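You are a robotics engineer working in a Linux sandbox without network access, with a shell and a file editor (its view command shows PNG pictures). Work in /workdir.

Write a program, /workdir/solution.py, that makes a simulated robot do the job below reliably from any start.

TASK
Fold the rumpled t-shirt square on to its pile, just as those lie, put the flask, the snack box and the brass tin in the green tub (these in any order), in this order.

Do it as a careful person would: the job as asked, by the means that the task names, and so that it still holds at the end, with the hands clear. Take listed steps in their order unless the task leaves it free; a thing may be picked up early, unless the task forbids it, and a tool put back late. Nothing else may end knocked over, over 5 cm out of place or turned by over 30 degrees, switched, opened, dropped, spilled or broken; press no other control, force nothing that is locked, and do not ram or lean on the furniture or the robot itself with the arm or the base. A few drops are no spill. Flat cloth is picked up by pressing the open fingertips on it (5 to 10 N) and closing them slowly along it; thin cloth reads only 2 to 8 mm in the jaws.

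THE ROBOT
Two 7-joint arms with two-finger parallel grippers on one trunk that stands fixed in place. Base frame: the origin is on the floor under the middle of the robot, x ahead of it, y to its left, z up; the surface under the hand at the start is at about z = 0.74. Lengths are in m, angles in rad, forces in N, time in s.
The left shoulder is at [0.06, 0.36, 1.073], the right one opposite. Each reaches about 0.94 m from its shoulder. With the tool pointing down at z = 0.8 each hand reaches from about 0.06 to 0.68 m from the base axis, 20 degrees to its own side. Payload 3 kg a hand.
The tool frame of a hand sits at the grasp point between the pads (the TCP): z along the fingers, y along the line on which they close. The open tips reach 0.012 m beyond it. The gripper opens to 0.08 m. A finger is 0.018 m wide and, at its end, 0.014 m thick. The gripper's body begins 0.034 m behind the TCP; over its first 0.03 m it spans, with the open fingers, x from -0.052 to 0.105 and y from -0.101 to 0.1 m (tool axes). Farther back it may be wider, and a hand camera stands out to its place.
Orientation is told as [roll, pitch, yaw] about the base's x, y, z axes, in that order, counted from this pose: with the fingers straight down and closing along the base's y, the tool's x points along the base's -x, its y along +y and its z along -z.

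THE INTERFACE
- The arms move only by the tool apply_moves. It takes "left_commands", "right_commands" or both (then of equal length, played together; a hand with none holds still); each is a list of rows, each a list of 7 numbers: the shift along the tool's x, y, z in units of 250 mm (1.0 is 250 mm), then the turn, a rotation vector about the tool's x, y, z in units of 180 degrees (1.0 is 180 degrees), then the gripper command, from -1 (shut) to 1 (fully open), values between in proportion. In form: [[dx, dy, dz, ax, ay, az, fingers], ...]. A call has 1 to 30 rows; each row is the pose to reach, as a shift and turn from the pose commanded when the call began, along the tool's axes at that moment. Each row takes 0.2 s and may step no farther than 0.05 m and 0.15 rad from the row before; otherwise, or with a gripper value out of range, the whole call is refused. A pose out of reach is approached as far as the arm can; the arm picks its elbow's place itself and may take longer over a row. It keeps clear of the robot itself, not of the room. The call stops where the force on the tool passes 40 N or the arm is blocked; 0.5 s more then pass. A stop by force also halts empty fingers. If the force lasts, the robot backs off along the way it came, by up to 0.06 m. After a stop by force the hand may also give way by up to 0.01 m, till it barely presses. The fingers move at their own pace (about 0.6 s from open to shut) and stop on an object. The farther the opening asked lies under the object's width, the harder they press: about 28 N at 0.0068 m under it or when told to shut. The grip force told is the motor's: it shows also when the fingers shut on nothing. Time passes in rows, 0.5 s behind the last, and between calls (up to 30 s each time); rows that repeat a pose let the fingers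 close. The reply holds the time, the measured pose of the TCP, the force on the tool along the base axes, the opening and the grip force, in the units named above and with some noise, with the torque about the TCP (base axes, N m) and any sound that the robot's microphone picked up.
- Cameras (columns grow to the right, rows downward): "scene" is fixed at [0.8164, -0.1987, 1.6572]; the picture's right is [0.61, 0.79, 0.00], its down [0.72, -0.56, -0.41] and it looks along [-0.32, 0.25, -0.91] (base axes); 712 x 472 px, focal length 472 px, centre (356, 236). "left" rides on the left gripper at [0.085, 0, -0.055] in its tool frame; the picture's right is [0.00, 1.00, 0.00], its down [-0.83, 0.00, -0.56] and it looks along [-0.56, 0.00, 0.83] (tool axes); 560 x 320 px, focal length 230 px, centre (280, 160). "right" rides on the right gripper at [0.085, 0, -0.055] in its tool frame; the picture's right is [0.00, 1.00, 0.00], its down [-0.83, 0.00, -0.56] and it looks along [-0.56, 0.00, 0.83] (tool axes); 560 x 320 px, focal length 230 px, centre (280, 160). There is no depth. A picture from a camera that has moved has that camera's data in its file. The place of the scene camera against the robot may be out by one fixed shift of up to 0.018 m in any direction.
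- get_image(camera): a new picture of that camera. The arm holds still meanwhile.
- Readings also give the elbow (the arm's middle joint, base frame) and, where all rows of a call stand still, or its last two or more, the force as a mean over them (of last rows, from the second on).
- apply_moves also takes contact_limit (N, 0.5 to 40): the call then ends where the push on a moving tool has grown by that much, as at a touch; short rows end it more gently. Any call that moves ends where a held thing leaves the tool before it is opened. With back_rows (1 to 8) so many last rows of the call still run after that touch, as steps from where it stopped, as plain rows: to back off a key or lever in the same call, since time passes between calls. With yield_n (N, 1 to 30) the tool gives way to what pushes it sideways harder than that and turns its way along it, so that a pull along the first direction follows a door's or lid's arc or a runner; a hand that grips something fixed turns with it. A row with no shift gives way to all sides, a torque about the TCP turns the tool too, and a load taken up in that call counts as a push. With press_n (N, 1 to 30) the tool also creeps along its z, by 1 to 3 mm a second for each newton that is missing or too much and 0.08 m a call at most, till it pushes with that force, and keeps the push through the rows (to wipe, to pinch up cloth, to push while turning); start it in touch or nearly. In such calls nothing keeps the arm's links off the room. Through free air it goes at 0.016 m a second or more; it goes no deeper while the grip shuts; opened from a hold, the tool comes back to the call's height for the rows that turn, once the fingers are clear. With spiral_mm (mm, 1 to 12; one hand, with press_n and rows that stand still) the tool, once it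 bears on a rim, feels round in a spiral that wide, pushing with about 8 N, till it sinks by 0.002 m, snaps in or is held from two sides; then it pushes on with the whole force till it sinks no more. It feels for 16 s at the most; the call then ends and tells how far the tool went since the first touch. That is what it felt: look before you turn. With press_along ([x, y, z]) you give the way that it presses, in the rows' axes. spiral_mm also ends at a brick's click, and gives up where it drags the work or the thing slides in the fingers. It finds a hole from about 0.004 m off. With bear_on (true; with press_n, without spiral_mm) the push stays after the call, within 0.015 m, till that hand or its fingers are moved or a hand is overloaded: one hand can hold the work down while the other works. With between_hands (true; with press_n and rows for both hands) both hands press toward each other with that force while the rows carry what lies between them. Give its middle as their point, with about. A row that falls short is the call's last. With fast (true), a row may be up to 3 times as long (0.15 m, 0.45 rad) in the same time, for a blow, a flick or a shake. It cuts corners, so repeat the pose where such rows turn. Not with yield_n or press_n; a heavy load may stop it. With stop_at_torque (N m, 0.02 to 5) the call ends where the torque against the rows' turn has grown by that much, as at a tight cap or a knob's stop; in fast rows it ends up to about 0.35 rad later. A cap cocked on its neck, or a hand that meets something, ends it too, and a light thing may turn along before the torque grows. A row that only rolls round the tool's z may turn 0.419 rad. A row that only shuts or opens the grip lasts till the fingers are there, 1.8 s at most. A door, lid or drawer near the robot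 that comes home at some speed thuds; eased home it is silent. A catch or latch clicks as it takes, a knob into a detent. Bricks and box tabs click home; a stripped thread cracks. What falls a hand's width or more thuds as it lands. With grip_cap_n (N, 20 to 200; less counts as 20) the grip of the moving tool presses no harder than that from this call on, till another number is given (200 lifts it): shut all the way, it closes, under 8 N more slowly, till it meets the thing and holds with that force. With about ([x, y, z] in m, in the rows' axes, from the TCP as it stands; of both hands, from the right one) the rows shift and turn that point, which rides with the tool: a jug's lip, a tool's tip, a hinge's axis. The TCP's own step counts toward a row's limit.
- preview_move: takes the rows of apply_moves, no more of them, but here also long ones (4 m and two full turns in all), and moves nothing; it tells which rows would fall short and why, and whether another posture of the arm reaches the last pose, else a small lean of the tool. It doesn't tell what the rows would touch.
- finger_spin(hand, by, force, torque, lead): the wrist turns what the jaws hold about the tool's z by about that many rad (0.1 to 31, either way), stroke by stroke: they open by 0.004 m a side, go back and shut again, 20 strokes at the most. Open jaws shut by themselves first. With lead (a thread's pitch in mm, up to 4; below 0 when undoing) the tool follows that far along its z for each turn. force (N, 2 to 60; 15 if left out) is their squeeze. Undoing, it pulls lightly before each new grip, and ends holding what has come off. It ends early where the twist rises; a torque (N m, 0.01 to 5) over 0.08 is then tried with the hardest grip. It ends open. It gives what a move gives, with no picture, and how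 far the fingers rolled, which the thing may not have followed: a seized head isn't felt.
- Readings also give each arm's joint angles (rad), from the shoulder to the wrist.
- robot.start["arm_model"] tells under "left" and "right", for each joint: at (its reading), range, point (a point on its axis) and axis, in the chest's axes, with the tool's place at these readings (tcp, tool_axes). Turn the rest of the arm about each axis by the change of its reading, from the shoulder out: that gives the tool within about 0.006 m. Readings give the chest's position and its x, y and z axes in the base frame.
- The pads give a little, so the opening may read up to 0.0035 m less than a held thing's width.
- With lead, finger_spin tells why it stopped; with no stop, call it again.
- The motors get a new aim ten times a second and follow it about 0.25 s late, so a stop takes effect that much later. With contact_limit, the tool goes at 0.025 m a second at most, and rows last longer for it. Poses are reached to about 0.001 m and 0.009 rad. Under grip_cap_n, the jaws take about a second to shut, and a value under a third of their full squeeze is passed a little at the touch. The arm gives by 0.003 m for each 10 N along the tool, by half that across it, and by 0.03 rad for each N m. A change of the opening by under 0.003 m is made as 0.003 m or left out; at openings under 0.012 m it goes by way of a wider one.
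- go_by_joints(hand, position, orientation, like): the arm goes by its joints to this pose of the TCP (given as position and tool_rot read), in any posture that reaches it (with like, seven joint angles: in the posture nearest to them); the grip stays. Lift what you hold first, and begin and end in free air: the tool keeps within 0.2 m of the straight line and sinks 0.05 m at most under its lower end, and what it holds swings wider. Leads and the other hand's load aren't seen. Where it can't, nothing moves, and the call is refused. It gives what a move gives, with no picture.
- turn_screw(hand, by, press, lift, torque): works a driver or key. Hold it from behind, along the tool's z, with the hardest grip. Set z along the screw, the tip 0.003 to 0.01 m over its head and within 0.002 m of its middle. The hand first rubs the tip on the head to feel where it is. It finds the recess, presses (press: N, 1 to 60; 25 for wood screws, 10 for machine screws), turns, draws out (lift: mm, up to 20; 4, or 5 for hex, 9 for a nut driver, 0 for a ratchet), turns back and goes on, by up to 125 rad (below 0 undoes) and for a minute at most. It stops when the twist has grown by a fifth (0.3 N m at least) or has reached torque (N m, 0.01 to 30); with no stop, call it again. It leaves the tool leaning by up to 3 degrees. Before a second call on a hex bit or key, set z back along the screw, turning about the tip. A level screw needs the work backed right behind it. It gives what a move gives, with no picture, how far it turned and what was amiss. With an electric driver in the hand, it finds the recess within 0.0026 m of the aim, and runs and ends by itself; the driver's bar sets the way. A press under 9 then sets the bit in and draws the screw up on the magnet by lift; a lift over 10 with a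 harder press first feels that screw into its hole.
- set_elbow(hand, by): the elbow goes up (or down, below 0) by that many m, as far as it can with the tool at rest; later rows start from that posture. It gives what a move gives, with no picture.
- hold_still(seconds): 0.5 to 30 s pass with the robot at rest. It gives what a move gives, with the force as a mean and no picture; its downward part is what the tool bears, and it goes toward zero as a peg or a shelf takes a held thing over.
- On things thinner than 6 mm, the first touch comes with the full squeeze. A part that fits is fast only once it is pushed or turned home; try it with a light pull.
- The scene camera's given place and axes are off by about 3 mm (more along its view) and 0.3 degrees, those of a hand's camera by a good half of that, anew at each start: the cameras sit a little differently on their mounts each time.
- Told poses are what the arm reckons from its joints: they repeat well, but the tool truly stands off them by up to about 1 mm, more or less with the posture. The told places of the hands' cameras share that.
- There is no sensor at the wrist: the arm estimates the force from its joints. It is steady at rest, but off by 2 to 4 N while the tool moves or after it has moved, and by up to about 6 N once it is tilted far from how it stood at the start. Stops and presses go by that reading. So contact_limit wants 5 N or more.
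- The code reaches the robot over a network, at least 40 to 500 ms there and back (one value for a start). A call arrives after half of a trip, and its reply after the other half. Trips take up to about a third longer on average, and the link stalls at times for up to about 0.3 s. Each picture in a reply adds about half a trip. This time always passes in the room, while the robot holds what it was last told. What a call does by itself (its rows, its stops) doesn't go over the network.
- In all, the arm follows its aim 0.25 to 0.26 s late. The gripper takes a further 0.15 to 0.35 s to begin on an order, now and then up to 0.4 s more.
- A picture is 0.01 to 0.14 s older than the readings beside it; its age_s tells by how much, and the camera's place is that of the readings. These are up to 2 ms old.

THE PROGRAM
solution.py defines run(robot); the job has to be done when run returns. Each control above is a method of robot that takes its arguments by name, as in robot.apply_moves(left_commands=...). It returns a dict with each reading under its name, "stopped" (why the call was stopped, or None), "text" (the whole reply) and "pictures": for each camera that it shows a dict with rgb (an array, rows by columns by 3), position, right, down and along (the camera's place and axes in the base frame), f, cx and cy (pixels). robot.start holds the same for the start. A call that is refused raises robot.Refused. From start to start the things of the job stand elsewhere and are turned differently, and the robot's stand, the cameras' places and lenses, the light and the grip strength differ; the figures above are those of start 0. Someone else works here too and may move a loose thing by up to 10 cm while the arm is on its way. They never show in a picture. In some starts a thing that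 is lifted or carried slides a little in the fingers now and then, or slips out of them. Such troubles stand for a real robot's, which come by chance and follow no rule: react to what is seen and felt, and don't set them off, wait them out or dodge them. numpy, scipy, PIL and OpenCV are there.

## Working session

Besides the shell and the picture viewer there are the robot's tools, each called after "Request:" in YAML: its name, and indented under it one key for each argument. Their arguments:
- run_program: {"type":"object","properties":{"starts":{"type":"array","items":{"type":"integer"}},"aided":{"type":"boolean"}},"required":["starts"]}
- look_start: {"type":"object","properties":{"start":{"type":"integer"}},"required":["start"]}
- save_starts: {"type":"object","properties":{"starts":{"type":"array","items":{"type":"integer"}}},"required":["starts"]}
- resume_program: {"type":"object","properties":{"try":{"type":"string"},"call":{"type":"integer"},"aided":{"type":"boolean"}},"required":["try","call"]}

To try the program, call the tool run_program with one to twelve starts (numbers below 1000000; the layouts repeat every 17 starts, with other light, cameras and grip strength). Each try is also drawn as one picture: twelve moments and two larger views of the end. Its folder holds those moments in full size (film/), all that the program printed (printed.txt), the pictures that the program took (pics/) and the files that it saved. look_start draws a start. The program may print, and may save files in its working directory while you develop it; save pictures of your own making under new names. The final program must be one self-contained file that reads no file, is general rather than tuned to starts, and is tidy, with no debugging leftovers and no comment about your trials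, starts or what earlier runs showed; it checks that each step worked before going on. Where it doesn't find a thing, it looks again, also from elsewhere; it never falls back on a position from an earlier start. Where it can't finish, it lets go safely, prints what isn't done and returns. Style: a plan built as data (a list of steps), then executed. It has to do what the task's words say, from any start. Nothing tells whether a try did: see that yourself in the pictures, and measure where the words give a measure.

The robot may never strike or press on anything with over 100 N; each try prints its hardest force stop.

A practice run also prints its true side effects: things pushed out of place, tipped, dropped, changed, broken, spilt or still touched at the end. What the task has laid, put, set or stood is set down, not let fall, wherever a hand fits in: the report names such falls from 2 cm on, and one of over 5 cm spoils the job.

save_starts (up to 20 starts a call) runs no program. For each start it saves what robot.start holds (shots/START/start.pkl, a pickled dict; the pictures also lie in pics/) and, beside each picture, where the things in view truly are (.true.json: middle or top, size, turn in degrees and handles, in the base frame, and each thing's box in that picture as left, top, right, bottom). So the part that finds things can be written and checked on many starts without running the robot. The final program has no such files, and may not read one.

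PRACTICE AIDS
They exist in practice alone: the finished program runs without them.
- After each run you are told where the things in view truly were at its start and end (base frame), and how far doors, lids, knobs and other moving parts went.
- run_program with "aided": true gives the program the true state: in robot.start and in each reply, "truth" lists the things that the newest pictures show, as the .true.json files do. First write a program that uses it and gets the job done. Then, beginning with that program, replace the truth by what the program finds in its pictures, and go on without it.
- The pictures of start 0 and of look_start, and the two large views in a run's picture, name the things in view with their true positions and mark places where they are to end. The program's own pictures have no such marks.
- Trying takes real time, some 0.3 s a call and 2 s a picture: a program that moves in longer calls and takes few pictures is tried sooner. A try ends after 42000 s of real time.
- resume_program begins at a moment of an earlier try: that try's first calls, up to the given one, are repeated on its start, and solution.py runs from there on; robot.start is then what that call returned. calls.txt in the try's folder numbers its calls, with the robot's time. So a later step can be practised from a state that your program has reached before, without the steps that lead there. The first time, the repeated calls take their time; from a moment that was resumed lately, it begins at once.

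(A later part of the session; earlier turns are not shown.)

```bash
cd /workdir; cat src/1_arms.py src/6_plan.py
```

```text
"""Fold a rumpled t-shirt on to its pile, then put a flask, a snack box and a tin in a tub."""
import itertools
from collections import namedtuple
from functools import partial

import cv2
import numpy as np
from scipy import ndimage
from scipy.spatial.transform import Rotation

TABLE = 0.74
HANDS = ("left", "right")
SIDE = {"left": 1, "right": -1}
QUARTER = np.pi / 2
WIDE_OPEN = 0.08


class Trouble(Exception):
    """A step did not work out."""


def unit(angle):
    return np.array([np.cos(angle), np.sin(angle)])


def bearing(vector):
    return np.arctan2(vector[1], vector[0])


def wrap(angle, period=2 * np.pi):
    return (angle + period / 2) % period - period / 2


def length(vectors):
    return np.linalg.norm(vectors, axis=-1)


def spun(vectors, angle):
    return np.asarray(vectors) @ np.array([unit(angle), unit(angle + QUARTER)])


class Box(namedtuple("Box", "centre heading sides")):
    """A rectangle on the table. Its first side runs along the heading."""

    def gap(self, xy):
        """Distance of points from the rectangle, below zero inside it."""
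        over = np.abs(spun(xy - self.centre, -self.heading)) - np.asarray(self.sides) / 2
        return length(np.maximum(over, 0)) + np.minimum(over.max(axis=-1), 0)

    def rim(self, margin=0.0):
        """The corners and the middles of the sides, in order."""
        ring = np.array([[1, 1], [0, 1], [-1, 1], [-1, 0], [-1, -1], [0, -1], [1, -1], [1, 0]])
        return self.centre + spun(ring * (np.asarray(self.sides) / 2 + margin), self.heading)


# ---------------------------------------------------------------------------------------------
# Poses and kinematics. A "way" is [x, y, z, yaw, tilt x, tilt y, opening]: the tool points down,
# is turned by yaw and is then tipped so that the fingers point along the tilt vector.
# ---------------------------------------------------------------------------------------------

FINGERS_DOWN = np.diag([-1.0, 1.0, -1.0])
CAMERA_ON_TOOL = np.array([0.085, 0.0, -0.055])
HAND_CORNERS = np.array([[x, y, -0.034] for x in (-0.035, 0.035) for y in (-0.101, 0.101)]
                        + [[-0.052, 0, -0.034], [0.105, 0.02, -0.034], [0.105, -0.02, -0.034]])
HAND_BALLS = np.array([[0, y, -0.074, 0.04] for y in (-0.068, -0.034, 0, 0.034, 0.068)]
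                      + [[0, y, -0.003, 0.015] for y in (-0.042, 0.042)]
                      + [[0.085, 0, -0.055, 0.028], [0, 0, -0.125, 0.05], [0, 0, -0.18, 0.052],
                         [0, 0, -0.24, 0.052], [0.06, 0, -0.13, 0.03]])
# share of the way from the elbow to the wrist, offset along the wrist's axis, radius
ARM_BALLS = np.array([[0, 0, 0.07], [0.25, 0, 0.06], [0.45, 0.02, 0.055], [0.65, 0.07, 0.035],
                      [0.82, 0.08, 0.04], [1, 0.075, 0.055], [1, 0, 0.05]])
BALL_RADII = np.r_[HAND_BALLS[:, 3], ARM_BALLS[:, 2], 0.075]


def way(xy, z, yaw=0.0, tilt=(0.0, 0.0), opening=WIDE_OPEN):
    return np.array([xy[0], xy[1], z, yaw, tilt[0], tilt[1], opening], float)


def axes_of(ways):
    """The tool's axes, as the columns of a matrix, for each way."""
    flat = np.reshape(ways, (-1, 7))
    zero = np.zeros(len(flat))
    tilt = Rotation.from_rotvec(np.c_[flat[:, 5], -flat[:, 4], zero])
    yaw = Rotation.from_rotvec(np.c_[zero, zero, flat[:, 3]])
    return ((tilt * yaw).as_matrix() @ FINGERS_DOWN).reshape(np.shape(ways)[:-1] + (3, 3))


def way_of(position, axes, like):
    """The way of a measured pose, with the opening of `like` and the yaw nearest to its yaw."""
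    fingers = axes[:, 2]
    tilt = fingers[:2] * np.arccos(np.clip(-fingers[2], -1, 1)) / max(length(fingers[:2]), 1e-9)
    level = Rotation.from_rotvec([-tilt[1], tilt[0], 0]).as_matrix() @ axes
    yaw = like[3] + wrap(bearing(-level[:2, 0]) - like[3])
    return way(position, position[2], yaw, tilt, like[6])


def tips_at(xy, height, yaw, tilt, opening):
    """Ways that have the fingertips over xy, their lowest corner that high over the table."""
    poses = np.zeros(np.shape(height) + (7,))
    poses[..., :2], poses[..., 2], poses[..., 3], poses[..., 4:6] = xy, TABLE + height, yaw, tilt
    poses[..., 6] = opening
    axes = axes_of(poses)
    poses[..., :3] -= 0.012 * axes[..., 2]
    poses[..., 2] += np.abs(axes[..., 2, :2]) @ [0.009, opening / 2 + 0.014]
    return poses


def subdivided(paths, step, turn):
    """Paths of equally many ways, filled in alike so that no step is too long. First ways go."""
    filled = {hand: [] for hand in paths}
    for k in range(1, next(iter(paths.values())).shape[-2]):
        gaps = {hand: path[..., k, :] - path[..., k - 1, :] for hand, path in paths.items()}
        need = max(max(length(gap[..., :3]).max() / step, length(gap[..., 3:6]).max() / turn)
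                   for gap in gaps.values())
        count = max(1, int(np.ceil(need - 1e-6)))
        for hand, path in paths.items():
            for i in range(count):
                point = path[..., k, :] - gaps[hand] * (count - 1 - i) / count
                point[..., 6] = path[..., k, 6]
                filled[hand].append(point)
    return {hand: np.stack(points, axis=-2) for hand, points in filled.items()}


def least_gap(first, second):
    """How near two arms come to each other, given the tracks of their balls."""
    squares = ((first ** 2).sum(axis=2)[:, :, None] + (second ** 2).sum(axis=2)[:, None]
               - 2 * first @ second.transpose(0, 2, 1))
    return (np.sqrt(np.abs(squares.min(axis=0))) - BALL_RADII - BALL_RADII[:, None]).min()


class Arm:
    """Kinematics of one arm, for many postures at once."""

    def __init__(self, model, chest):
        self.rest = np.array(model["at"])
        self.low, self.high = np.array(model["range"]).T
        self.points = np.array(model["point"]) + chest
        self.axes = np.array(model["axis"])
        self.tcp = np.array(model["tcp"]) + chest
        self.tool = np.array(model["tool_axes"]).T
        self.shoulder = self.points[0]

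    def forward(self, joints):
        """Joint points, joint axes, TCP and tool axes."""
        count = len(joints)
        spins = Rotation.from_rotvec(((joints - self.rest)[..., None] * self.axes).reshape(-1, 3))
        spins = spins.as_matrix().reshape(count, 7, 3, 3)
        turn, shift = np.tile(np.eye(3), (count, 1, 1)), np.zeros((count, 3))
        points, axes = np.empty((2, count, 7, 3))
        for k in range(7):
            points[:, k] = turn @ self.points[k] + shift
            axes[:, k] = turn @ self.axes[k]
            turn = turn @ spins[:, k]
            shift = points[:, k] - turn @ self.points[k]
        return points, axes, turn @ self.tcp + shift, turn @ self.tool

    def follow(self, joints, ways, rounds=2):
        """The postures that the least joint motion leads to, and what they miss the ways by."""
        goal = axes_of(ways)
        for done in range(rounds + 1):
            points, axes, tcp, tool = self.forward(joints)
            twist = Rotation.from_matrix(goal @ tool.transpose(0, 2, 1)).as_rotvec()
            error = np.c_[ways[:, :3] - tcp, 0.3 * twist]
            if done == rounds:
                return joints, length(error)
            columns = np.concatenate([np.cross(axes, tcp[:, None] - points), 0.3 * axes], axis=2)
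            square = columns.transpose(0, 2, 1) @ columns + 2e-5 * np.eye(6)
            change = (columns @ np.linalg.solve(square, error[..., None]))[..., 0]
            change /= np.maximum(1, np.abs(change).max(axis=1, keepdims=True) / 0.5)
            joints = np.clip(joints + change, self.low, self.high)

    def posture(self, ways, swivel):
        """Postures at the ways with the elbow up, and swung aside by `swivel`."""
        azimuth = np.arctan2(ways[:, 1] - self.shoulder[1], ways[:, 0] - self.shoulder[0])
        sense = np.sign(self.axes[0, 2])
        joints = np.tile([0.0, 0.15, 0.0, 2.05, 0.0, 0.95, 0.0], (len(ways), 1))
        joints[:, 0], joints[:, 2] = sense * azimuth - swivel, swivel
        joints[:, 6] = np.clip(sense * (azimuth - ways[:, 3]), self.low[6], self.high[6])
        return self.follow(joints, ways, rounds=8)[0]

    def balls(self, joints):
        """Centres of the balls that stand for the arm, and the hand's lowest corners."""
        points, axes, tcp, tool = self.forward(joints)
        elbow, wrist = points[:, 3:4], points[:, 5:6]
        inward = -np.sign(self.shoulder[1]) * axes[:, 5:6]
        forearm = elbow + ARM_BALLS[:, :1] * (wrist - elbow) + ARM_BALLS[:, 1:2] * inward
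        hand = tcp[:, None] + HAND_BALLS[:, :3] @ tool.transpose(0, 2, 1)
        corners = tcp[:, None] + HAND_CORNERS @ tool.transpose(0, 2, 1)
        return np.concatenate([hand, forearm, (self.shoulder + elbow) / 2], axis=1), corners

    def rehearse(self, joints, paths, obstacles, wall):
        """For each path: a cost of strain and of nearness to the room, and the balls' track.

        Strain counts little once the hand has opened for the last time.
        """
        cost, track = np.zeros(len(joints)), []
        last_held = max(np.flatnonzero(paths[0, :, 6] == 0), default=paths.shape[1])
        for k in range(paths.shape[1]):
            before = joints
            joints, miss = self.follow(joints, paths[:, k])
            balls, corners = self.balls(joints)
            margin = np.minimum(joints - self.low, self.high - joints).min(axis=1)
            strain = (np.maximum(0, miss - 0.001) / 0.0005 + np.maximum(0, 0.25 - margin) / 0.03
                      + np.maximum(0, 0.95 - joints[:, 3]) / 0.05
                      + np.maximum(0, np.abs(joints - before).max(axis=1) - 0.45) / 0.1)
            room = np.min([corners[..., 2].min(axis=1) - TABLE,
                           (balls[:, 8:, 2] - BALL_RADII[8:]).min(axis=1) - TABLE,
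                           wall - (balls[..., 0] + BALL_RADII).max(axis=1)], axis=0)
            for box, top in obstacles:
                for points, radii in ((balls, BALL_RADII), (corners, 0.0)):
                    aside = np.maximum(box.gap(points[..., :2]), 0)
                    gap = np.hypot(aside, np.maximum(points[..., 2] - top, 0)) - radii
                    room = np.minimum(room, gap.min(axis=1))
            weight = 0.15 if k > last_held + 3 else 1.0
            cost = np.maximum(cost, weight * strain + np.maximum(0, 0.008 - room) / 0.0008)
            track.append(balls)
        return cost, np.stack(track, axis=1)

    def reach_tilt(self, ways):
        """The tilt to add, away from the shoulder or toward it, that keeps the wrist in range."""
        flat = ways.reshape(-1, 7)
        out = flat[:, :2] - self.shoulder[:2]
        span = length(out)[:, None]
        out = out / span
        extra = np.linspace(-0.6, 1.2, 91)
        lean = (flat[:, 4:6] * out).sum(axis=1)[:, None] + extra
        ahead = span - 0.207 * np.sin(lean) - 0.088 * np.cos(lean)
        above = flat[:, 2:3] - self.shoulder[2] + 0.207 * np.cos(lean) - 0.088 * np.sin(lean)
        excess = np.maximum(0, np.hypot(ahead, above) - 0.685) + np.maximum(0, 0.27 - ahead)
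        best = extra[np.argmin(100 * excess + np.abs(extra), axis=1)]
        return (best[:, None] * out).reshape(ways.shape[:-1] + (2,))


# ---------------------------------------------------------------------------------------------
# The robot: moves that are rehearsed on the model first, and pictures.
# ---------------------------------------------------------------------------------------------

HOME = {"left": np.array([0.50, 0.34, 1.03]), "right": np.array([0.50, -0.34, 1.03])}
SWIVELS = (0.0, -0.7, 0.7)
SWINGS = (0.0, 0.75)
TOO_COSTLY = 10.0
VIEWING_RINGS = ((0.25, 0.95), (0.33, 0.8), (0.41, 0.69), (0.48, 0.58))

Option = namedtuple("Option", "legs cost")
# postures: a working arm's joints at its home; for an idle arm, how far it is swung out
Choice = namedtuple("Choice", "legs postures cost")


def usable_yaws(hand, yaw, period):
    """The yaws, alike but for whole periods, that the hand's wrist can take at its home."""
    yaws = yaw + period * np.arange(-24, 25)
    return yaws[(-SIDE[hand] * yaws > -1.9) & (-SIDE[hand] * yaws < 3.65)]


class Rig:
    """Moves the hands along ways. Between jobs each hand waits at its home."""

    def __init__(self, robot):
        self.robot = robot
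        self.reading = robot.start
        chest = np.array(robot.start["chest position"])
        self.arms = {hand: Arm(robot.start["arm_model"][hand], chest) for hand in HANDS}
        self.aim = {hand: way((0, 0), 0, opening=self.width(hand)) for hand in HANDS}
        self.swung = dict.fromkeys(HANDS, 0.0)
        self.obstacles = {}
        self.wall = np.inf
        for hand in HANDS:
            self.aim[hand] = self.measured(hand)

    def width(self, hand):
        return self.reading[hand + "_width"]

    def force(self, hand):
        return np.array(self.reading[hand + "_wrist_force"])

    def joints(self, hand):
        return np.array(self.reading[hand + "_joint angles"])

    def measured(self, hand):
        axes = Rotation.from_euler("xyz", self.reading[hand + "_tool_rot"]).as_matrix() @ FINGERS_DOWN
        return way_of(np.array(self.reading[hand + "_position"]), axes, self.aim[hand])

    def picture(self, camera):
        return self.robot.get_image(camera=camera)["pictures"][camera]

    def move(self, paths, step=0.045, **options):
        """Play the hands' ways together. Tells whether the moves ran to their end."""
        paths = {hand: np.vstack([self.aim[hand], path]) for hand, path in paths.items()}
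        rows = subdivided(paths, step, 0.135)
        for first in range(0, len(next(iter(rows.values()))), 30):
            parts = {hand: ways[first:first + 30] for hand, ways in rows.items()}
            commands = {hand + "_commands": self.commands(hand, ways) for hand, ways in parts.items()}
            self.reading = self.robot.apply_moves(**commands, **options)
            ended = bool(self.reading["stopped"])
            for hand, ways in parts.items():
                self.aim[hand] = ways[-1].copy()
                miss = self.measured(hand) - ways[-1]
                ended |= bool(length(miss[:3]) > 0.012 or length(miss[3:6]) > 0.1)
            if ended:
                for hand in parts:
                    self.aim[hand] = self.measured(hand)
                return False
        return True

    def commands(self, hand, ways):
        axes = axes_of(self.aim[hand])
        shifts = (ways[:, :3] - self.aim[hand][:3]) @ axes / 0.25
        turns = Rotation.from_matrix(axes.T @ axes_of(ways)).as_rotvec() / np.pi
        return np.c_[shifts, turns, np.clip(ways[:, 6] / 0.04 - 1, -1, 1)].tolist()

    def changed(self, hand, shift=(0, 0, 0), opening=None):
        """The hand's present way, shifted or with another opening."""
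        pose = self.aim[hand].copy()
        pose[:3] += shift
        pose[6] = pose[6] if opening is None else opening
        return pose

    def raised(self, hand, pose):
        """Ways that lead from a pose up and over to the hand's home."""
        up, home = pose.copy(), pose.copy()
        out = pose[..., :2] - self.arms[hand].shoulder[:2]
        up[..., :2] += out * np.maximum(0, 0.38 / length(out) - 1)[..., None]
        up[..., 2] = np.maximum(pose[..., 2], HOME[hand][2] - 0.06)
        up[..., 4:6] += self.arms[hand].reach_tilt(up)
        home[..., :3], home[..., 4:6] = HOME[hand], 0
        return np.stack([up, home], axis=-2)

    def waiting(self, hand, swing=0.0):
        """The hand's way at its home, or swung outward from there about the shoulder."""
        shoulder, swing = self.arms[hand].shoulder[:2], swing * SIDE[hand]
        return way(shoulder + spun(HOME[hand][:2] - shoulder, swing), HOME[hand][2],
                   self.aim[hand][3] + swing - self.swung[hand] * SIDE[hand], opening=self.aim[hand][6])

    def swing_out(self, hand, swing):
        if swing != self.swung[hand]:
            self.move({hand: [self.waiting(hand, part) for part in np.linspace(self.swung[hand], swing, 4)[1:]]})
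            self.swung[hand] = swing

    def go_home(self, hands=HANDS):
        away = [hand for hand in hands
                if not self.swung[hand] and length(self.aim[hand][:3] - HOME[hand]) > 0.01]
        if away and not self.move({hand: self.raised(hand, self.aim[hand]) for hand in away}):
            for hand in away:
                apart = self.aim[hand][:3] - self.aim[HANDS[hand == "left"]][:3]
                self.move({hand: [self.changed(hand, 0.06 * apart / length(apart))]})
            for hand in away:
                self.move({hand: self.raised(hand, self.aim[hand])})

    def ranked(self, hand, options, ways, obstacles):
        """The hand's best options, each as cost, legs, first posture and the track of its balls."""
        arm = self.arms[hand]
        index, swivel = (grid.ravel() for grid in np.meshgrid(np.arange(len(options)), SWIVELS))
        joints = arm.posture(ways[index, 0], swivel)
        cost, track = arm.rehearse(joints, ways[index, 1:], obstacles, self.wall)
        cost += np.array([option.cost for option in options])[index] + 0.3 * np.abs(swivel)
        order = np.argsort(cost)[:max(1, np.count_nonzero(cost < TOO_COSTLY))]
        return [(cost[k], options[index[k]].legs, joints[k], track[k].astype(np.float32)) for k in order]

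    def choose(self, options, ignore=()):
        """Of each hand's options, the legs and first posture that strain least and keep clear."""
        obstacles = [shape for name, shape in self.obstacles.items() if name not in ignore]
        paths = {}
        for hand, listed in options.items():
            ways = np.array([np.vstack(option.legs) for option in listed])
            way_in = self.raised(hand, ways[:, 0])[:, [1, 1, 0]]
            paths[hand] = np.concatenate([way_in, ways, self.raised(hand, ways[:, -1])], axis=1)
        ranks = {hand: self.ranked(hand, options[hand], ways, obstacles)
                 for hand, ways in subdivided(paths, 0.06, 0.3).items()}
        for hand in set(HANDS) - set(options):
            arm = self.arms[hand]
            ranks[hand] = [(0.3 * abs(swing - self.swung[hand]), None, swing,
                            arm.balls(arm.posture(self.waiting(hand, swing)[None], 0))[0]) for swing in SWINGS]
        least, best = np.inf, None
        for left, right in itertools.product(ranks["left"], ranks["right"]):
            if left[0] + right[0] < least:
                gap = least_gap(left[3], right[3])
                cost = left[0] + right[0] + max(0, (0.055 - gap) / 0.006, (0.04 - gap) / 0.001)
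                if cost < least:
                    least, best = cost, dict(zip(HANDS, (left, right)))
        return Choice({hand: best[hand][1] for hand in options}, {hand: best[hand][2] for hand in HANDS}, least)

    def begin(self, choice):
        """Bring both hands home, an idle one out of the way, and start on the choice."""
        if choice.cost > TOO_COSTLY:
            raise Trouble("no safe way for the arms")
        self.go_home()
        for hand in HANDS:
            self.swing_out(hand, 0.0 if hand in choice.legs else choice.postures[hand])
        self.enter(choice)

    def enter(self, choice):
        """Take up the chosen postures at home, and go to the first way of the first leg."""
        paths = {}
        for hand, legs in choice.legs.items():
            up, home = self.raised(hand, legs[0][0])
            self.take_posture(hand, home, choice.postures[hand])
            paths[hand] = [up, legs[0][0]]
        if not self.move(paths):
            raise Trouble("an arm was stopped on its way")

    def take_posture(self, hand, home, joints):
        if np.abs(joints - self.joints(hand))[:6].max() < 0.15:
            self.move({hand: [np.r_[home[:6], self.aim[hand][6]]]})
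            return
        try:
            self.reading = self.robot.go_by_joints(hand=hand, position=home[:3].tolist(),
                                                   orientation=[0.0, 0.0, float(wrap(home[3]))],
                                                   like=joints.tolist())
        except self.robot.Refused as refusal:
            raise Trouble(f"the {hand} arm could not take up its posture") from refusal
        self.aim[hand] = np.r_[home[:6], self.aim[hand][6]]
        if length(self.measured(hand)[:3] - home[:3]) > 0.012:
            self.aim[hand] = self.measured(hand)
            raise Trouble(f"the {hand} arm was stopped on its way")

    def play(self, choice, leg, **options):
        return self.move({hand: legs[leg] for hand, legs in choice.legs.items()}, **options)

    def look_down(self, spots, height, hands=HANDS, period=np.pi):
        """Pictures of the spots from above, by the hand that gets there best."""
        choices = []
        for hand in hands:
            out = np.array(spots) - self.arms[hand].shoulder[:2]
            span = length(out)[:, None]
            options = []
            for yaw, ring in itertools.product(usable_yaws(hand, 0.0, period), VIEWING_RINGS):
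                aside = out / span * (span - np.clip(span, *ring))
                ways = np.array([way(xy - shift, TABLE + height, yaw, shift / height - 0.43 * unit(yaw))
                                 for xy, shift in zip(spots, aside)])
                ways[:, :3] -= axes_of(ways) @ CAMERA_ON_TOOL
                options.append(Option([pose[None] for pose in ways],
                                      abs(yaw - self.aim[hand][3]) / 4 + 6 * length(aside).max() / height))
            choices.append(self.choose({hand: options}))
        choice = min(choices, key=lambda option: option.cost)
        hand, = choice.legs
        self.begin(choice)
        pictures = [self.picture(hand)]
        for leg in range(1, len(spots)):
            self.play(choice, leg)
            pictures.append(self.picture(hand))
        return pictures


# ---------------------------------------------------------------------------------------------
# The plan.
# ---------------------------------------------------------------------------------------------

# needs: the step that has to have worked before this one is tried
# remedy: what is done after a failure, before the step is tried anew
Step = namedtuple("Step", "title actions needs remedy", defaults=("look over the table", ()))
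ROUNDS = 3


def make_plan(bench, shirt):
    return [
        Step("look over the table", [bench.survey, shirt.find], needs=None),
        Step("make room", [bench.clear_room]),
        Step("fold the shirt on to the pile",
             [shirt.spread_and_double, bench.fetch_pile, shirt.fold_onto_pile, shirt.check_fold],
             needs="make room", remedy=[shirt.take_off_pile, bench.put_pile_back]),
        Step("put the pile back", [bench.put_pile_back]),
        Step("put the tub back", [bench.put_tub_back]),
        Step("put the snack box in the tub", [partial(bench.put_in_tub, "snack box")]),
        Step("put the brass tin in the tub", [partial(bench.put_in_tub, "brass tin")]),
        Step("put the flask in the tub", [partial(bench.put_in_tub, "flask")]),
        Step("take the hands away", [bench.rig.go_home], needs=None),
    ]


def carry_out(step, failures):
    """Do a step, after its remedy anew if it fails. Tells what went wrong in the end, or None."""
    trouble = None
    for _ in range(ROUNDS if step.remedy else 1):
        try:
            for action in [*step.remedy, *step.actions] if trouble else step.actions:
                action()
            return None
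        except failures as failure:
            trouble = failure
    return trouble


def run(robot):
    rig = Rig(robot)
    bench = Bench(rig)
    done = {None}
    for step in make_plan(bench, Shirt(rig, bench)):
        if step.needs in done:
            trouble = carry_out(step, (Trouble, robot.Refused))
        else:
            trouble = f"'{step.needs}' has to come first"
        if trouble:
            print(f"Not done: {step.title} ({trouble})")
        else:
            done.add(step.title)
```

```bash
cd /workdir; cat src/2_sight.py src/3_shirt.py
```

```text
# ---------------------------------------------------------------------------------------------
# Finding the table and the rigid things.
# ---------------------------------------------------------------------------------------------

COLOURS = {"yellow": (27, 60, 0.48), "green": (95, 160, 0.3), "red": (-12, 21, 0.52),
           "blue": (211, 240, 0.47), "table": (172, 228, 0.1)}
ROWS_ABOVE_FINGERS = 210
TABLE_DEPTH = 0.72

# patch: length and width of the coloured top; coloured: how far down the colour reaches
Kind = namedtuple("Kind", "colour patch coloured sides height")
KINDS = {"tub": Kind("green", (0.20, 0.17), 0.05, (0.20, 0.17), 0.05),
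         "flask": Kind("blue", (0.034, 0.034), 0.02, (0.05, 0.05), 0.135),
         "snack box": Kind("red", (0.088, 0.053), 0.0, (0.088, 0.053), 0.036),
         "brass tin": Kind("yellow", (0.048, 0.047), 0.04, (0.054, 0.054), 0.044),
         "pile": Kind("yellow", (0.216, 0.178), 0.03, (0.229, 0.189), 0.042)}


def colour_mask(picture, colour):
    low, high, saturation = COLOURS[colour]
    smooth = cv2.GaussianBlur(np.ascontiguousarray(picture["rgb"]), (0, 0), 0.7)
    hsv = cv2.cvtColor(smooth, cv2.COLOR_RGB2HSV_FULL)
    hue = (hsv[..., 0] * (360 / 256) - low) % 360
    return (hue <= high - low) & (hsv[..., 1] > 255 * saturation) & (hsv[..., 2] > 14)


def on_plane(picture, pixels, z):
    """Where the pixels' rays meet a level plane."""
    across = (pixels[:, :1] + 0.5 - picture["cx"]) / picture["f"]
    below = (pixels[:, 1:] + 0.5 - picture["cy"]) / picture["f"]
    rays = across * picture["right"] + below * picture["down"] + np.array(picture["along"])
    eye = np.array(picture["position"])
    return eye[:2] + rays[:, :2] * (z - eye[2]) / np.minimum(rays[:, 2:], -1e-3)


def in_picture(picture, xy, z):
    """Column and row at which the points show."""
    rays = np.concatenate([xy, np.full(xy.shape[:-1] + (1,), z)], axis=-1) - picture["position"]
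    scale = picture["f"] / np.maximum(rays @ picture["along"], 1e-3)
    return (picture["cx"] - 0.5 + scale * (rays @ picture["right"]),
            picture["cy"] - 0.5 + scale * (rays @ picture["down"]))


def whole_blobs(picture, colour, rows=ROWS_ABOVE_FINGERS):
    """Outlines of the patches of a colour that the picture's edges do not cut."""
    mask = colour_mask(picture, colour)[:rows].astype(np.uint8)
    mask = cv2.morphologyEx(mask, cv2.MORPH_OPEN, np.ones((3, 3), np.uint8))
    mask = cv2.morphologyEx(mask, cv2.MORPH_CLOSE, np.ones((3, 3), np.uint8))
    outlines = cv2.findContours(mask, cv2.RETR_EXTERNAL, cv2.CHAIN_APPROX_NONE)[0]
    return [outline[:, 0] for outline in outlines if len(outline) > 16 and outline.min() > 0
            and (outline[:, 0].max(axis=0) < np.array(mask.shape[::-1]) - 1).all()]


def top_face(picture, outline, top, depth):
    """The least rectangle round the top of an upright thing whose outline includes its sides."""
    eye = np.array(picture["position"])
    angles = np.arange(720) * np.pi / 360
    reach = ((on_plane(picture, outline, top) - eye[:2]) @ unit(angles)).max(axis=0)
    reach = np.where(reach > 0, reach, reach * (1 + depth / (eye[2] - top))).reshape(4, -1)
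    sides = reach[:2] + reach[2:]
    k = np.argmin(sides.prod(axis=0))
    shift = (reach[:2, k] - reach[2:, k]) / 2
    centre = eye[:2] + shift[0] * unit(angles[k]) + shift[1] * unit(angles[k] + QUARTER)
    heading = angles[k] + QUARTER * (sides[1, k] > sides[0, k])
    return Box(centre, wrap(heading, np.pi), np.sort(sides[:, k])[::-1])


def find_thing(pictures, name, floor=TABLE, rows=ROWS_ABOVE_FINGERS):
    """The best match for a rigid thing in the pictures, or None."""
    kind, matches = KINDS[name], []
    top = floor + kind.height
    for picture in pictures:
        eye = np.array(picture["position"])
        for outline in whole_blobs(picture, kind.colour, rows):
            box = top_face(picture, outline, top, kind.coloured)
            error = np.abs(box.sides / kind.patch - 1).max()
            slant = length(box.centre - eye[:2]) / (eye[2] - top)
            bare_pile = name == "pile" and floor == TABLE
            if bare_pile:
                area = cv2.contourArea(on_plane(picture, outline, top).astype(np.float32))
                error += 3 * max(0, 0.92 - area / box.sides.prod())
            if error < (0.2 if bare_pile else 0.45) and slant < 1.5:
                matches.append((error + 0.3 * slant, len(matches), box._replace(sides=kind.sides)))
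    return min(matches)[2] if matches else None


class Map:
    """The table as seen from straight above, put together from pictures."""

    def __init__(self, pictures, low, high, cell, z=TABLE + 0.003):
        self.low, self.cell = np.array(low, float), cell
        self.shape = tuple(np.round((np.array(high) - low) / cell).astype(int))
        self.points = self.low + cell * np.stack(np.indices(self.shape), axis=-1)
        self.seen = np.zeros(self.shape, bool)
        self.views = []
        nearest = np.full(self.shape, np.inf)
        for picture in pictures:
            u, v = in_picture(picture, self.points, z)
            distance = length(self.points - picture["position"][:2])
            better = (distance < nearest) & (v > 0) & (v < ROWS_ABOVE_FINGERS) \
                & (u > 0) & (u < picture["rgb"].shape[1] - 1)
            nearest[better] = distance[better]
            self.seen |= better
            self.views.append((picture, u.astype(np.float32), v.astype(np.float32), better))

    def layer(self, values_of):
        layer = np.zeros(self.shape, np.float32)
        for picture, u, v, where in self.views:
            layer[where] = cv2.remap(values_of(picture).astype(np.float32), u, v, cv2.INTER_LINEAR)[where]
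        return layer

    def coloured(self, colour):
        return self.layer(lambda picture: colour_mask(picture, colour)) > 0.5

    def cells(self, xy):
        return (np.asarray(xy) - self.low) / self.cell

    def sample(self, layer, xy):
        return ndimage.map_coordinates(layer.astype(np.float32), self.cells(xy).T, order=1)

    def filled(self, polygon):
        image = np.zeros(self.shape, np.uint8)
        if len(polygon) > 2:
            corners = np.round(16 * self.cells(polygon)[:, ::-1]).astype(np.int32)
            cv2.fillPoly(image, [corners], 1, shift=4)
        return image.view(bool)


def find_table(pictures):
    """The table's low and high corner, from its near, left and right edges."""
    plan = Map(pictures, (0.1, -1.3), (0.9, 0.8), 0.005, TABLE)
    labels, _ = ndimage.label(ndimage.binary_opening(plan.coloured("table"), iterations=3))
    top = (labels > 0) & (np.bincount(labels.ravel())[labels] * plan.cell ** 2 > 0.03)
    if not top.any():
        return None
    near = np.percentile(top.argmax(axis=0)[top.any(axis=0)], 30)
    rows = top[top.any(axis=1)]
    right = np.percentile(rows.argmax(axis=1), 30)
    left = top.shape[1] - 1 - np.percentile(rows[:, ::-1].argmax(axis=1), 30)
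    low, high = plan.low + plan.cell * np.array([[near, right], [near, left]])
    return low, high + [TABLE_DEPTH, 0]


# ---------------------------------------------------------------------------------------------
# Seeing the shirt. Its pattern is given as (across, down) from the middle of the neck's edge.
# ---------------------------------------------------------------------------------------------

def both_halves(half):
    return np.vstack([half, np.array(half)[::-1] * [-1, 1]])


HALF_WIDTH, LENGTH = 0.156, 0.41
CREASE = 0.203
SIDE_FOLD = 0.093
FLAT = both_halves([[0, 0], [0.048, -0.01], [HALF_WIDTH, 0.04], [HALF_WIDTH, LENGTH]])
DOUBLED = both_halves([[0, 0], [0.048, -0.01], [0.1, 0.012], [HALF_WIDTH, 0.012], [HALF_WIDTH, CREASE]])
ROOM_FOR_SLEEVES = both_halves([[0.13, 0.02], [0.27, 0.05], [0.22, 0.19]])
FRONT_SEAM = np.c_[0.058 * np.sin(np.linspace(-1.25, 1.25, 31)),
                   0.076 * np.cos(np.linspace(-1.25, 1.25, 31)) ** 0.9 - 0.022]
SEAM_CONTRAST = 0.025


class Lie(namedtuple("Lie", "neck heading")):
    """Where the pattern lies. The heading points from the neck to the hem."""

    def place(self, points):
        return self.neck + spun(points, self.heading - QUARTER)


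def brightness(picture):
    rgb = picture["rgb"].astype(np.float32)
    return np.log(cv2.GaussianBlur(rgb[..., 0] + rgb[..., 1], (0, 0), 0.6) + 1)


def apart(rated, distance):
    """Of entries (cost, point, direction), the points and directions not near a cheaper one."""
    kept = []
    for _, point, direction in sorted(rated, key=lambda entry: entry[0]):
        if all(length(point - other) > distance for other, _ in kept):
            kept.append((point, direction))
    return kept


class Sight:
    """What the cameras show of the shirt on the table."""

    def __init__(self, pictures, low, high, leave_out):
        plan = Map(pictures, low, high, 0.004)
        points = plan.points[self.largest(plan, leave_out)]
        if len(points):
            low, high = np.maximum(low, points.min(axis=0) - 0.1), np.minimum(high, points.max(axis=0) + 0.1)
        self.plan = Map(pictures, low, high, 0.002)
        self.cloth = self.largest(self.plan, leave_out)
        self.points = self.plan.points[self.cloth]
        self.area = len(self.points) * self.plan.cell ** 2
        self.whole = self.area > 0.012 and not (ndimage.binary_dilation(self.cloth) & ~self.plan.seen).any()

    @staticmethod
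    def largest(plan, leave_out):
        cloth = plan.coloured("yellow")
        for polygon in leave_out:
            cloth &= ~plan.filled(polygon)
        cloth = np.pad(ndimage.binary_opening(cloth), 1, mode="edge")
        labels, count = ndimage.label(ndimage.binary_closing(cloth)[1:-1, 1:-1])
        if not count:
            return labels > 0
        return ndimage.binary_fill_holes(labels == np.argmax(np.bincount(labels[labels > 0])))

    def outline(self):
        found = cv2.findContours(self.cloth.astype(np.uint8), cv2.RETR_EXTERNAL, cv2.CHAIN_APPROX_NONE)[0]
        return self.plan.low + self.plan.cell * max(found, key=len)[:, 0, ::-1]

    def extent(self):
        """The least rectangle round the cloth."""
        centre, sides, degrees = cv2.minAreaRect(self.outline().astype(np.float32))
        return Box(np.array(centre), np.radians(degrees), sides)

    def match(self, lie, body):
        """How well the cloth agrees with the body of the pattern, however the sleeves lie."""
        wanted = self.plan.filled(lie.place(body))
        stray = self.cloth & ~wanted & ~self.plan.filled(lie.place(ROOM_FOR_SLEEVES))
        cells = max(np.count_nonzero(wanted), 0.95 * cv2.contourArea(body.astype(np.float32)) / self.plan.cell ** 2)
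        return np.count_nonzero(wanted & self.cloth) / (cells + np.count_nonzero(stray))

    def fit(self, body):
        """The lie in which the body matches the cloth best, and that match."""
        def lie_of(values):
            return Lie(values[:2] - body[:, 1].max() / 2 * unit(values[2]), values[2])

        def rated(values):
            return self.match(lie_of(values), body), values

        steps = np.vstack([np.diag([1, 1, 5]), -np.diag([1, 1, 5])])
        fits = [rated(np.r_[self.points.mean(axis=0), heading]) for heading in np.arange(16) * np.pi / 8]
        for keep, size in ((8, 0.016), (6, 0.008), (4, 0.004), (2, 0.002), (1, 0.001)):
            fits = sorted(fits, key=lambda entry: -entry[0])[:keep]
            for k, _ in itertools.product(range(keep), range(5)):
                trials = [rated(fits[k][1] + size * step) for step in steps]
                fits[k] = max([fits[k]] + trials, key=lambda entry: entry[0])
        return lie_of(fits[0][1]), fits[0][0]

    def foothold(self, target, closing, across=0.016, strict=0.0):
        """The point nearest to the target at which both fingertips stand on the cloth.

        Shifts along the line on which the fingers close count `strict` times more.
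        """
        corners = Box(np.zeros(2), closing, (0.044, across)).rim() / self.plan.cell
        kernel = cv2.fillPoly(np.zeros((41, 41), np.uint8), [np.int32(np.round(corners[:, ::-1] + 20))], 1)
        room = self.plan.points[cv2.erode(self.cloth.astype(np.uint8), kernel, borderValue=0) > 0]
        if not len(room):
            raise Trouble("no cloth to pinch")
        return room[np.argmin(length(room - target) + strict * np.abs((room - target) @ unit(closing)))]

    def corner_at(self, point, radius):
        """The angle that the cloth fills round a point of its outline, and the way it points."""
        around = self.points[length(self.points - point) < radius]
        return 2 * len(around) * (self.plan.cell / radius) ** 2, bearing(point - around.mean(axis=0))

    def tips(self, bluntest=np.pi):
        """Corners that stick out of the outline, the sharpest first, with their directions."""
        hull = cv2.convexHull(self.outline().astype(np.float32))[:, 0].astype(float)
        corners = [(point, *self.corner_at(point, 0.07)) for point in hull]
        return apart([(angle, point, direction) for point, angle, direction in corners if angle < bluntest], 0.05)

    def seamed_outline(self):
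        """The outline, the way into the cloth all along it, and how clearly a seam runs beside it."""
        outline = ndimage.gaussian_filter1d(self.outline(), 3, axis=0, mode="wrap")
        inward = spun(np.roll(outline, -4, axis=0) - np.roll(outline, 4, axis=0), QUARTER)
        inward /= np.maximum(length(inward), 1e-9)[:, None]
        inward *= np.sign(self.plan.sample(self.cloth, outline + 0.008 * inward).mean() - 0.5)
        shade = self.plan.layer(brightness)
        shades = np.array([self.plan.sample(shade, outline + depth * inward) for depth in np.arange(2, 24) / 1000])
        shades = ndimage.uniform_filter1d(shades, 13, axis=1, mode="wrap")
        return outline, inward, (np.minimum(shades[:-8], shades[8:]) - shades[4:-4]).max(axis=0)

    def cuffs(self):
        """Middles and directions of the edges that stick out and have a seam, the likeliest first."""
        outline, inward, seam = self.seamed_outline()
        inward = ndimage.uniform_filter1d(inward, 15, axis=0, mode="wrap")
        seam = np.clip(seam, 0, 4 * SEAM_CONTRAST) * length(inward) ** 6
        seam = ndimage.gaussian_filter1d(seam, 7, mode="wrap")
        peaks = (seam > SEAM_CONTRAST / 2) & (seam == ndimage.maximum_filter1d(seam, 21, mode="wrap"))
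        hem, centre = self.hem(), self.points.mean(axis=0)
        if hem is not None:
            peaks &= Box(hem.mean(axis=0), bearing(hem[0] - hem[1]), (2 * HALF_WIDTH, 0)).gap(outline) > 0.05
        return apart([(-seam[k] * length(outline[k] - centre) ** 2, outline[k], bearing(-inward[k]))
                      for k in np.flatnonzero(peaks) if 1.1 < self.corner_at(outline[k], 0.09)[0] < 2.6], 0.07)

    def hem(self):
        """The corners at the ends of the long straight edge that has a seam, or None."""
        outline, _, seam = self.seamed_outline()
        seam = seam > SEAM_CONTRAST
        best, corners = 0.45, None
        for first, last in itertools.permutations([np.argmin(length(outline - tip)) for tip, _ in self.tips(2.5)], 2):
            stretch = np.arange(first, last + len(outline) * (last < first)) % len(outline)
            chord = outline[last] - outline[first]
            bulge = np.abs((outline[stretch] - outline[first]) @ unit(bearing(chord) + QUARTER)).max(initial=0)
            score = seam[stretch].sum() / max(1, len(stretch)) - 5 * abs(length(chord) - 1.96 * HALF_WIDTH) - 5 * bulge
            if score > best:
                best, corners = score, outline[[first, last]]
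        return corners


def find_collar(picture, lie, z, search=0.027):
    """Look for the deep seam of the collar's front: its contrast, and the neck's place by it."""
    shade = np.where(colour_mask(picture, "yellow"), brightness(picture), np.nan)
    normals = spun(np.gradient(FRONT_SEAM, axis=0), QUARTER)
    normals *= 0.004 / length(normals)[:, None]
    offsets = np.arange(-search, search + 1e-6, 0.0015)
    necks = lie.neck + np.array(list(itertools.product(offsets, offsets)))
    best = (0.0, lie.neck)
    for turn, stretch in itertools.product(np.linspace(-0.3, 0.3, 5), (0.8, 0.87, 0.94, 1.0)):
        lines = np.stack([FRONT_SEAM, FRONT_SEAM + normals, FRONT_SEAM - normals]) * [stretch, 1]
        u, v = in_picture(picture, Lie(necks[:, None, None], lie.heading + turn).place(lines), z)
        values = ndimage.map_coordinates(shade, [v, u], order=1, cval=np.nan)
        contrast = np.nan_to_num(np.minimum(values[:, 1], values[:, 2]) - values[:, 0], nan=-0.03)
        score = np.clip(contrast, -0.03, 0.08).mean(axis=1)
        if score.max() > best[0]:
            best = (score.max(), necks[score.argmax()])
    return best


def hanging_sleeve(pictures, top):
    """The sharpest of the lowest tips of cloth that hangs from a point, from three outlines.

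    Also tells on which side another tip hangs close by: 1 for left, -1 for right, else 0.
    """
    masks = [ndimage.binary_opening(colour_mask(picture, "yellow")) for picture in pictures]
    grid = 0.003 * (np.stack(np.indices((101, 101)), axis=-1) - 50)
    xy = top[:2] + spun(grid, bearing(pictures[1]["along"]))
    underside = np.full(xy.shape[:2], top[2])
    for z in top[2] - np.arange(0.2, 0.56, 0.002):
        inside = np.ones(underside.shape, bool)
        for picture, mask in zip(pictures, masks):
            u, v = in_picture(picture, xy[inside], z)
            inside[inside] = ndimage.map_coordinates(mask, [v, u], order=0)
        underside[inside] = z
    profile = underside.min(axis=0)
    tips = np.flatnonzero((profile == ndimage.minimum_filter1d(profile, 7))
                          & (profile < min(profile.min() + 0.04, top[2])))
    if not len(tips):
        return None, 0
    k = max(tips, key=lambda k: np.minimum(profile[max(0, k - 10):k + 11] - profile[k], 0.04).mean())
    tip = (underside < profile[k] + 0.005) & (np.abs(np.arange(len(profile)) - k) < 4)
    aside = grid[0, :, 1] - grid[tip][:, 1].mean()
    crowded = np.abs(aside[profile < profile[k] + 0.03]).max() < 0.045
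    return np.r_[xy[tip].mean(axis=0), profile[k]], crowded * np.sign(aside[profile < profile[k] + 0.019].mean())
```

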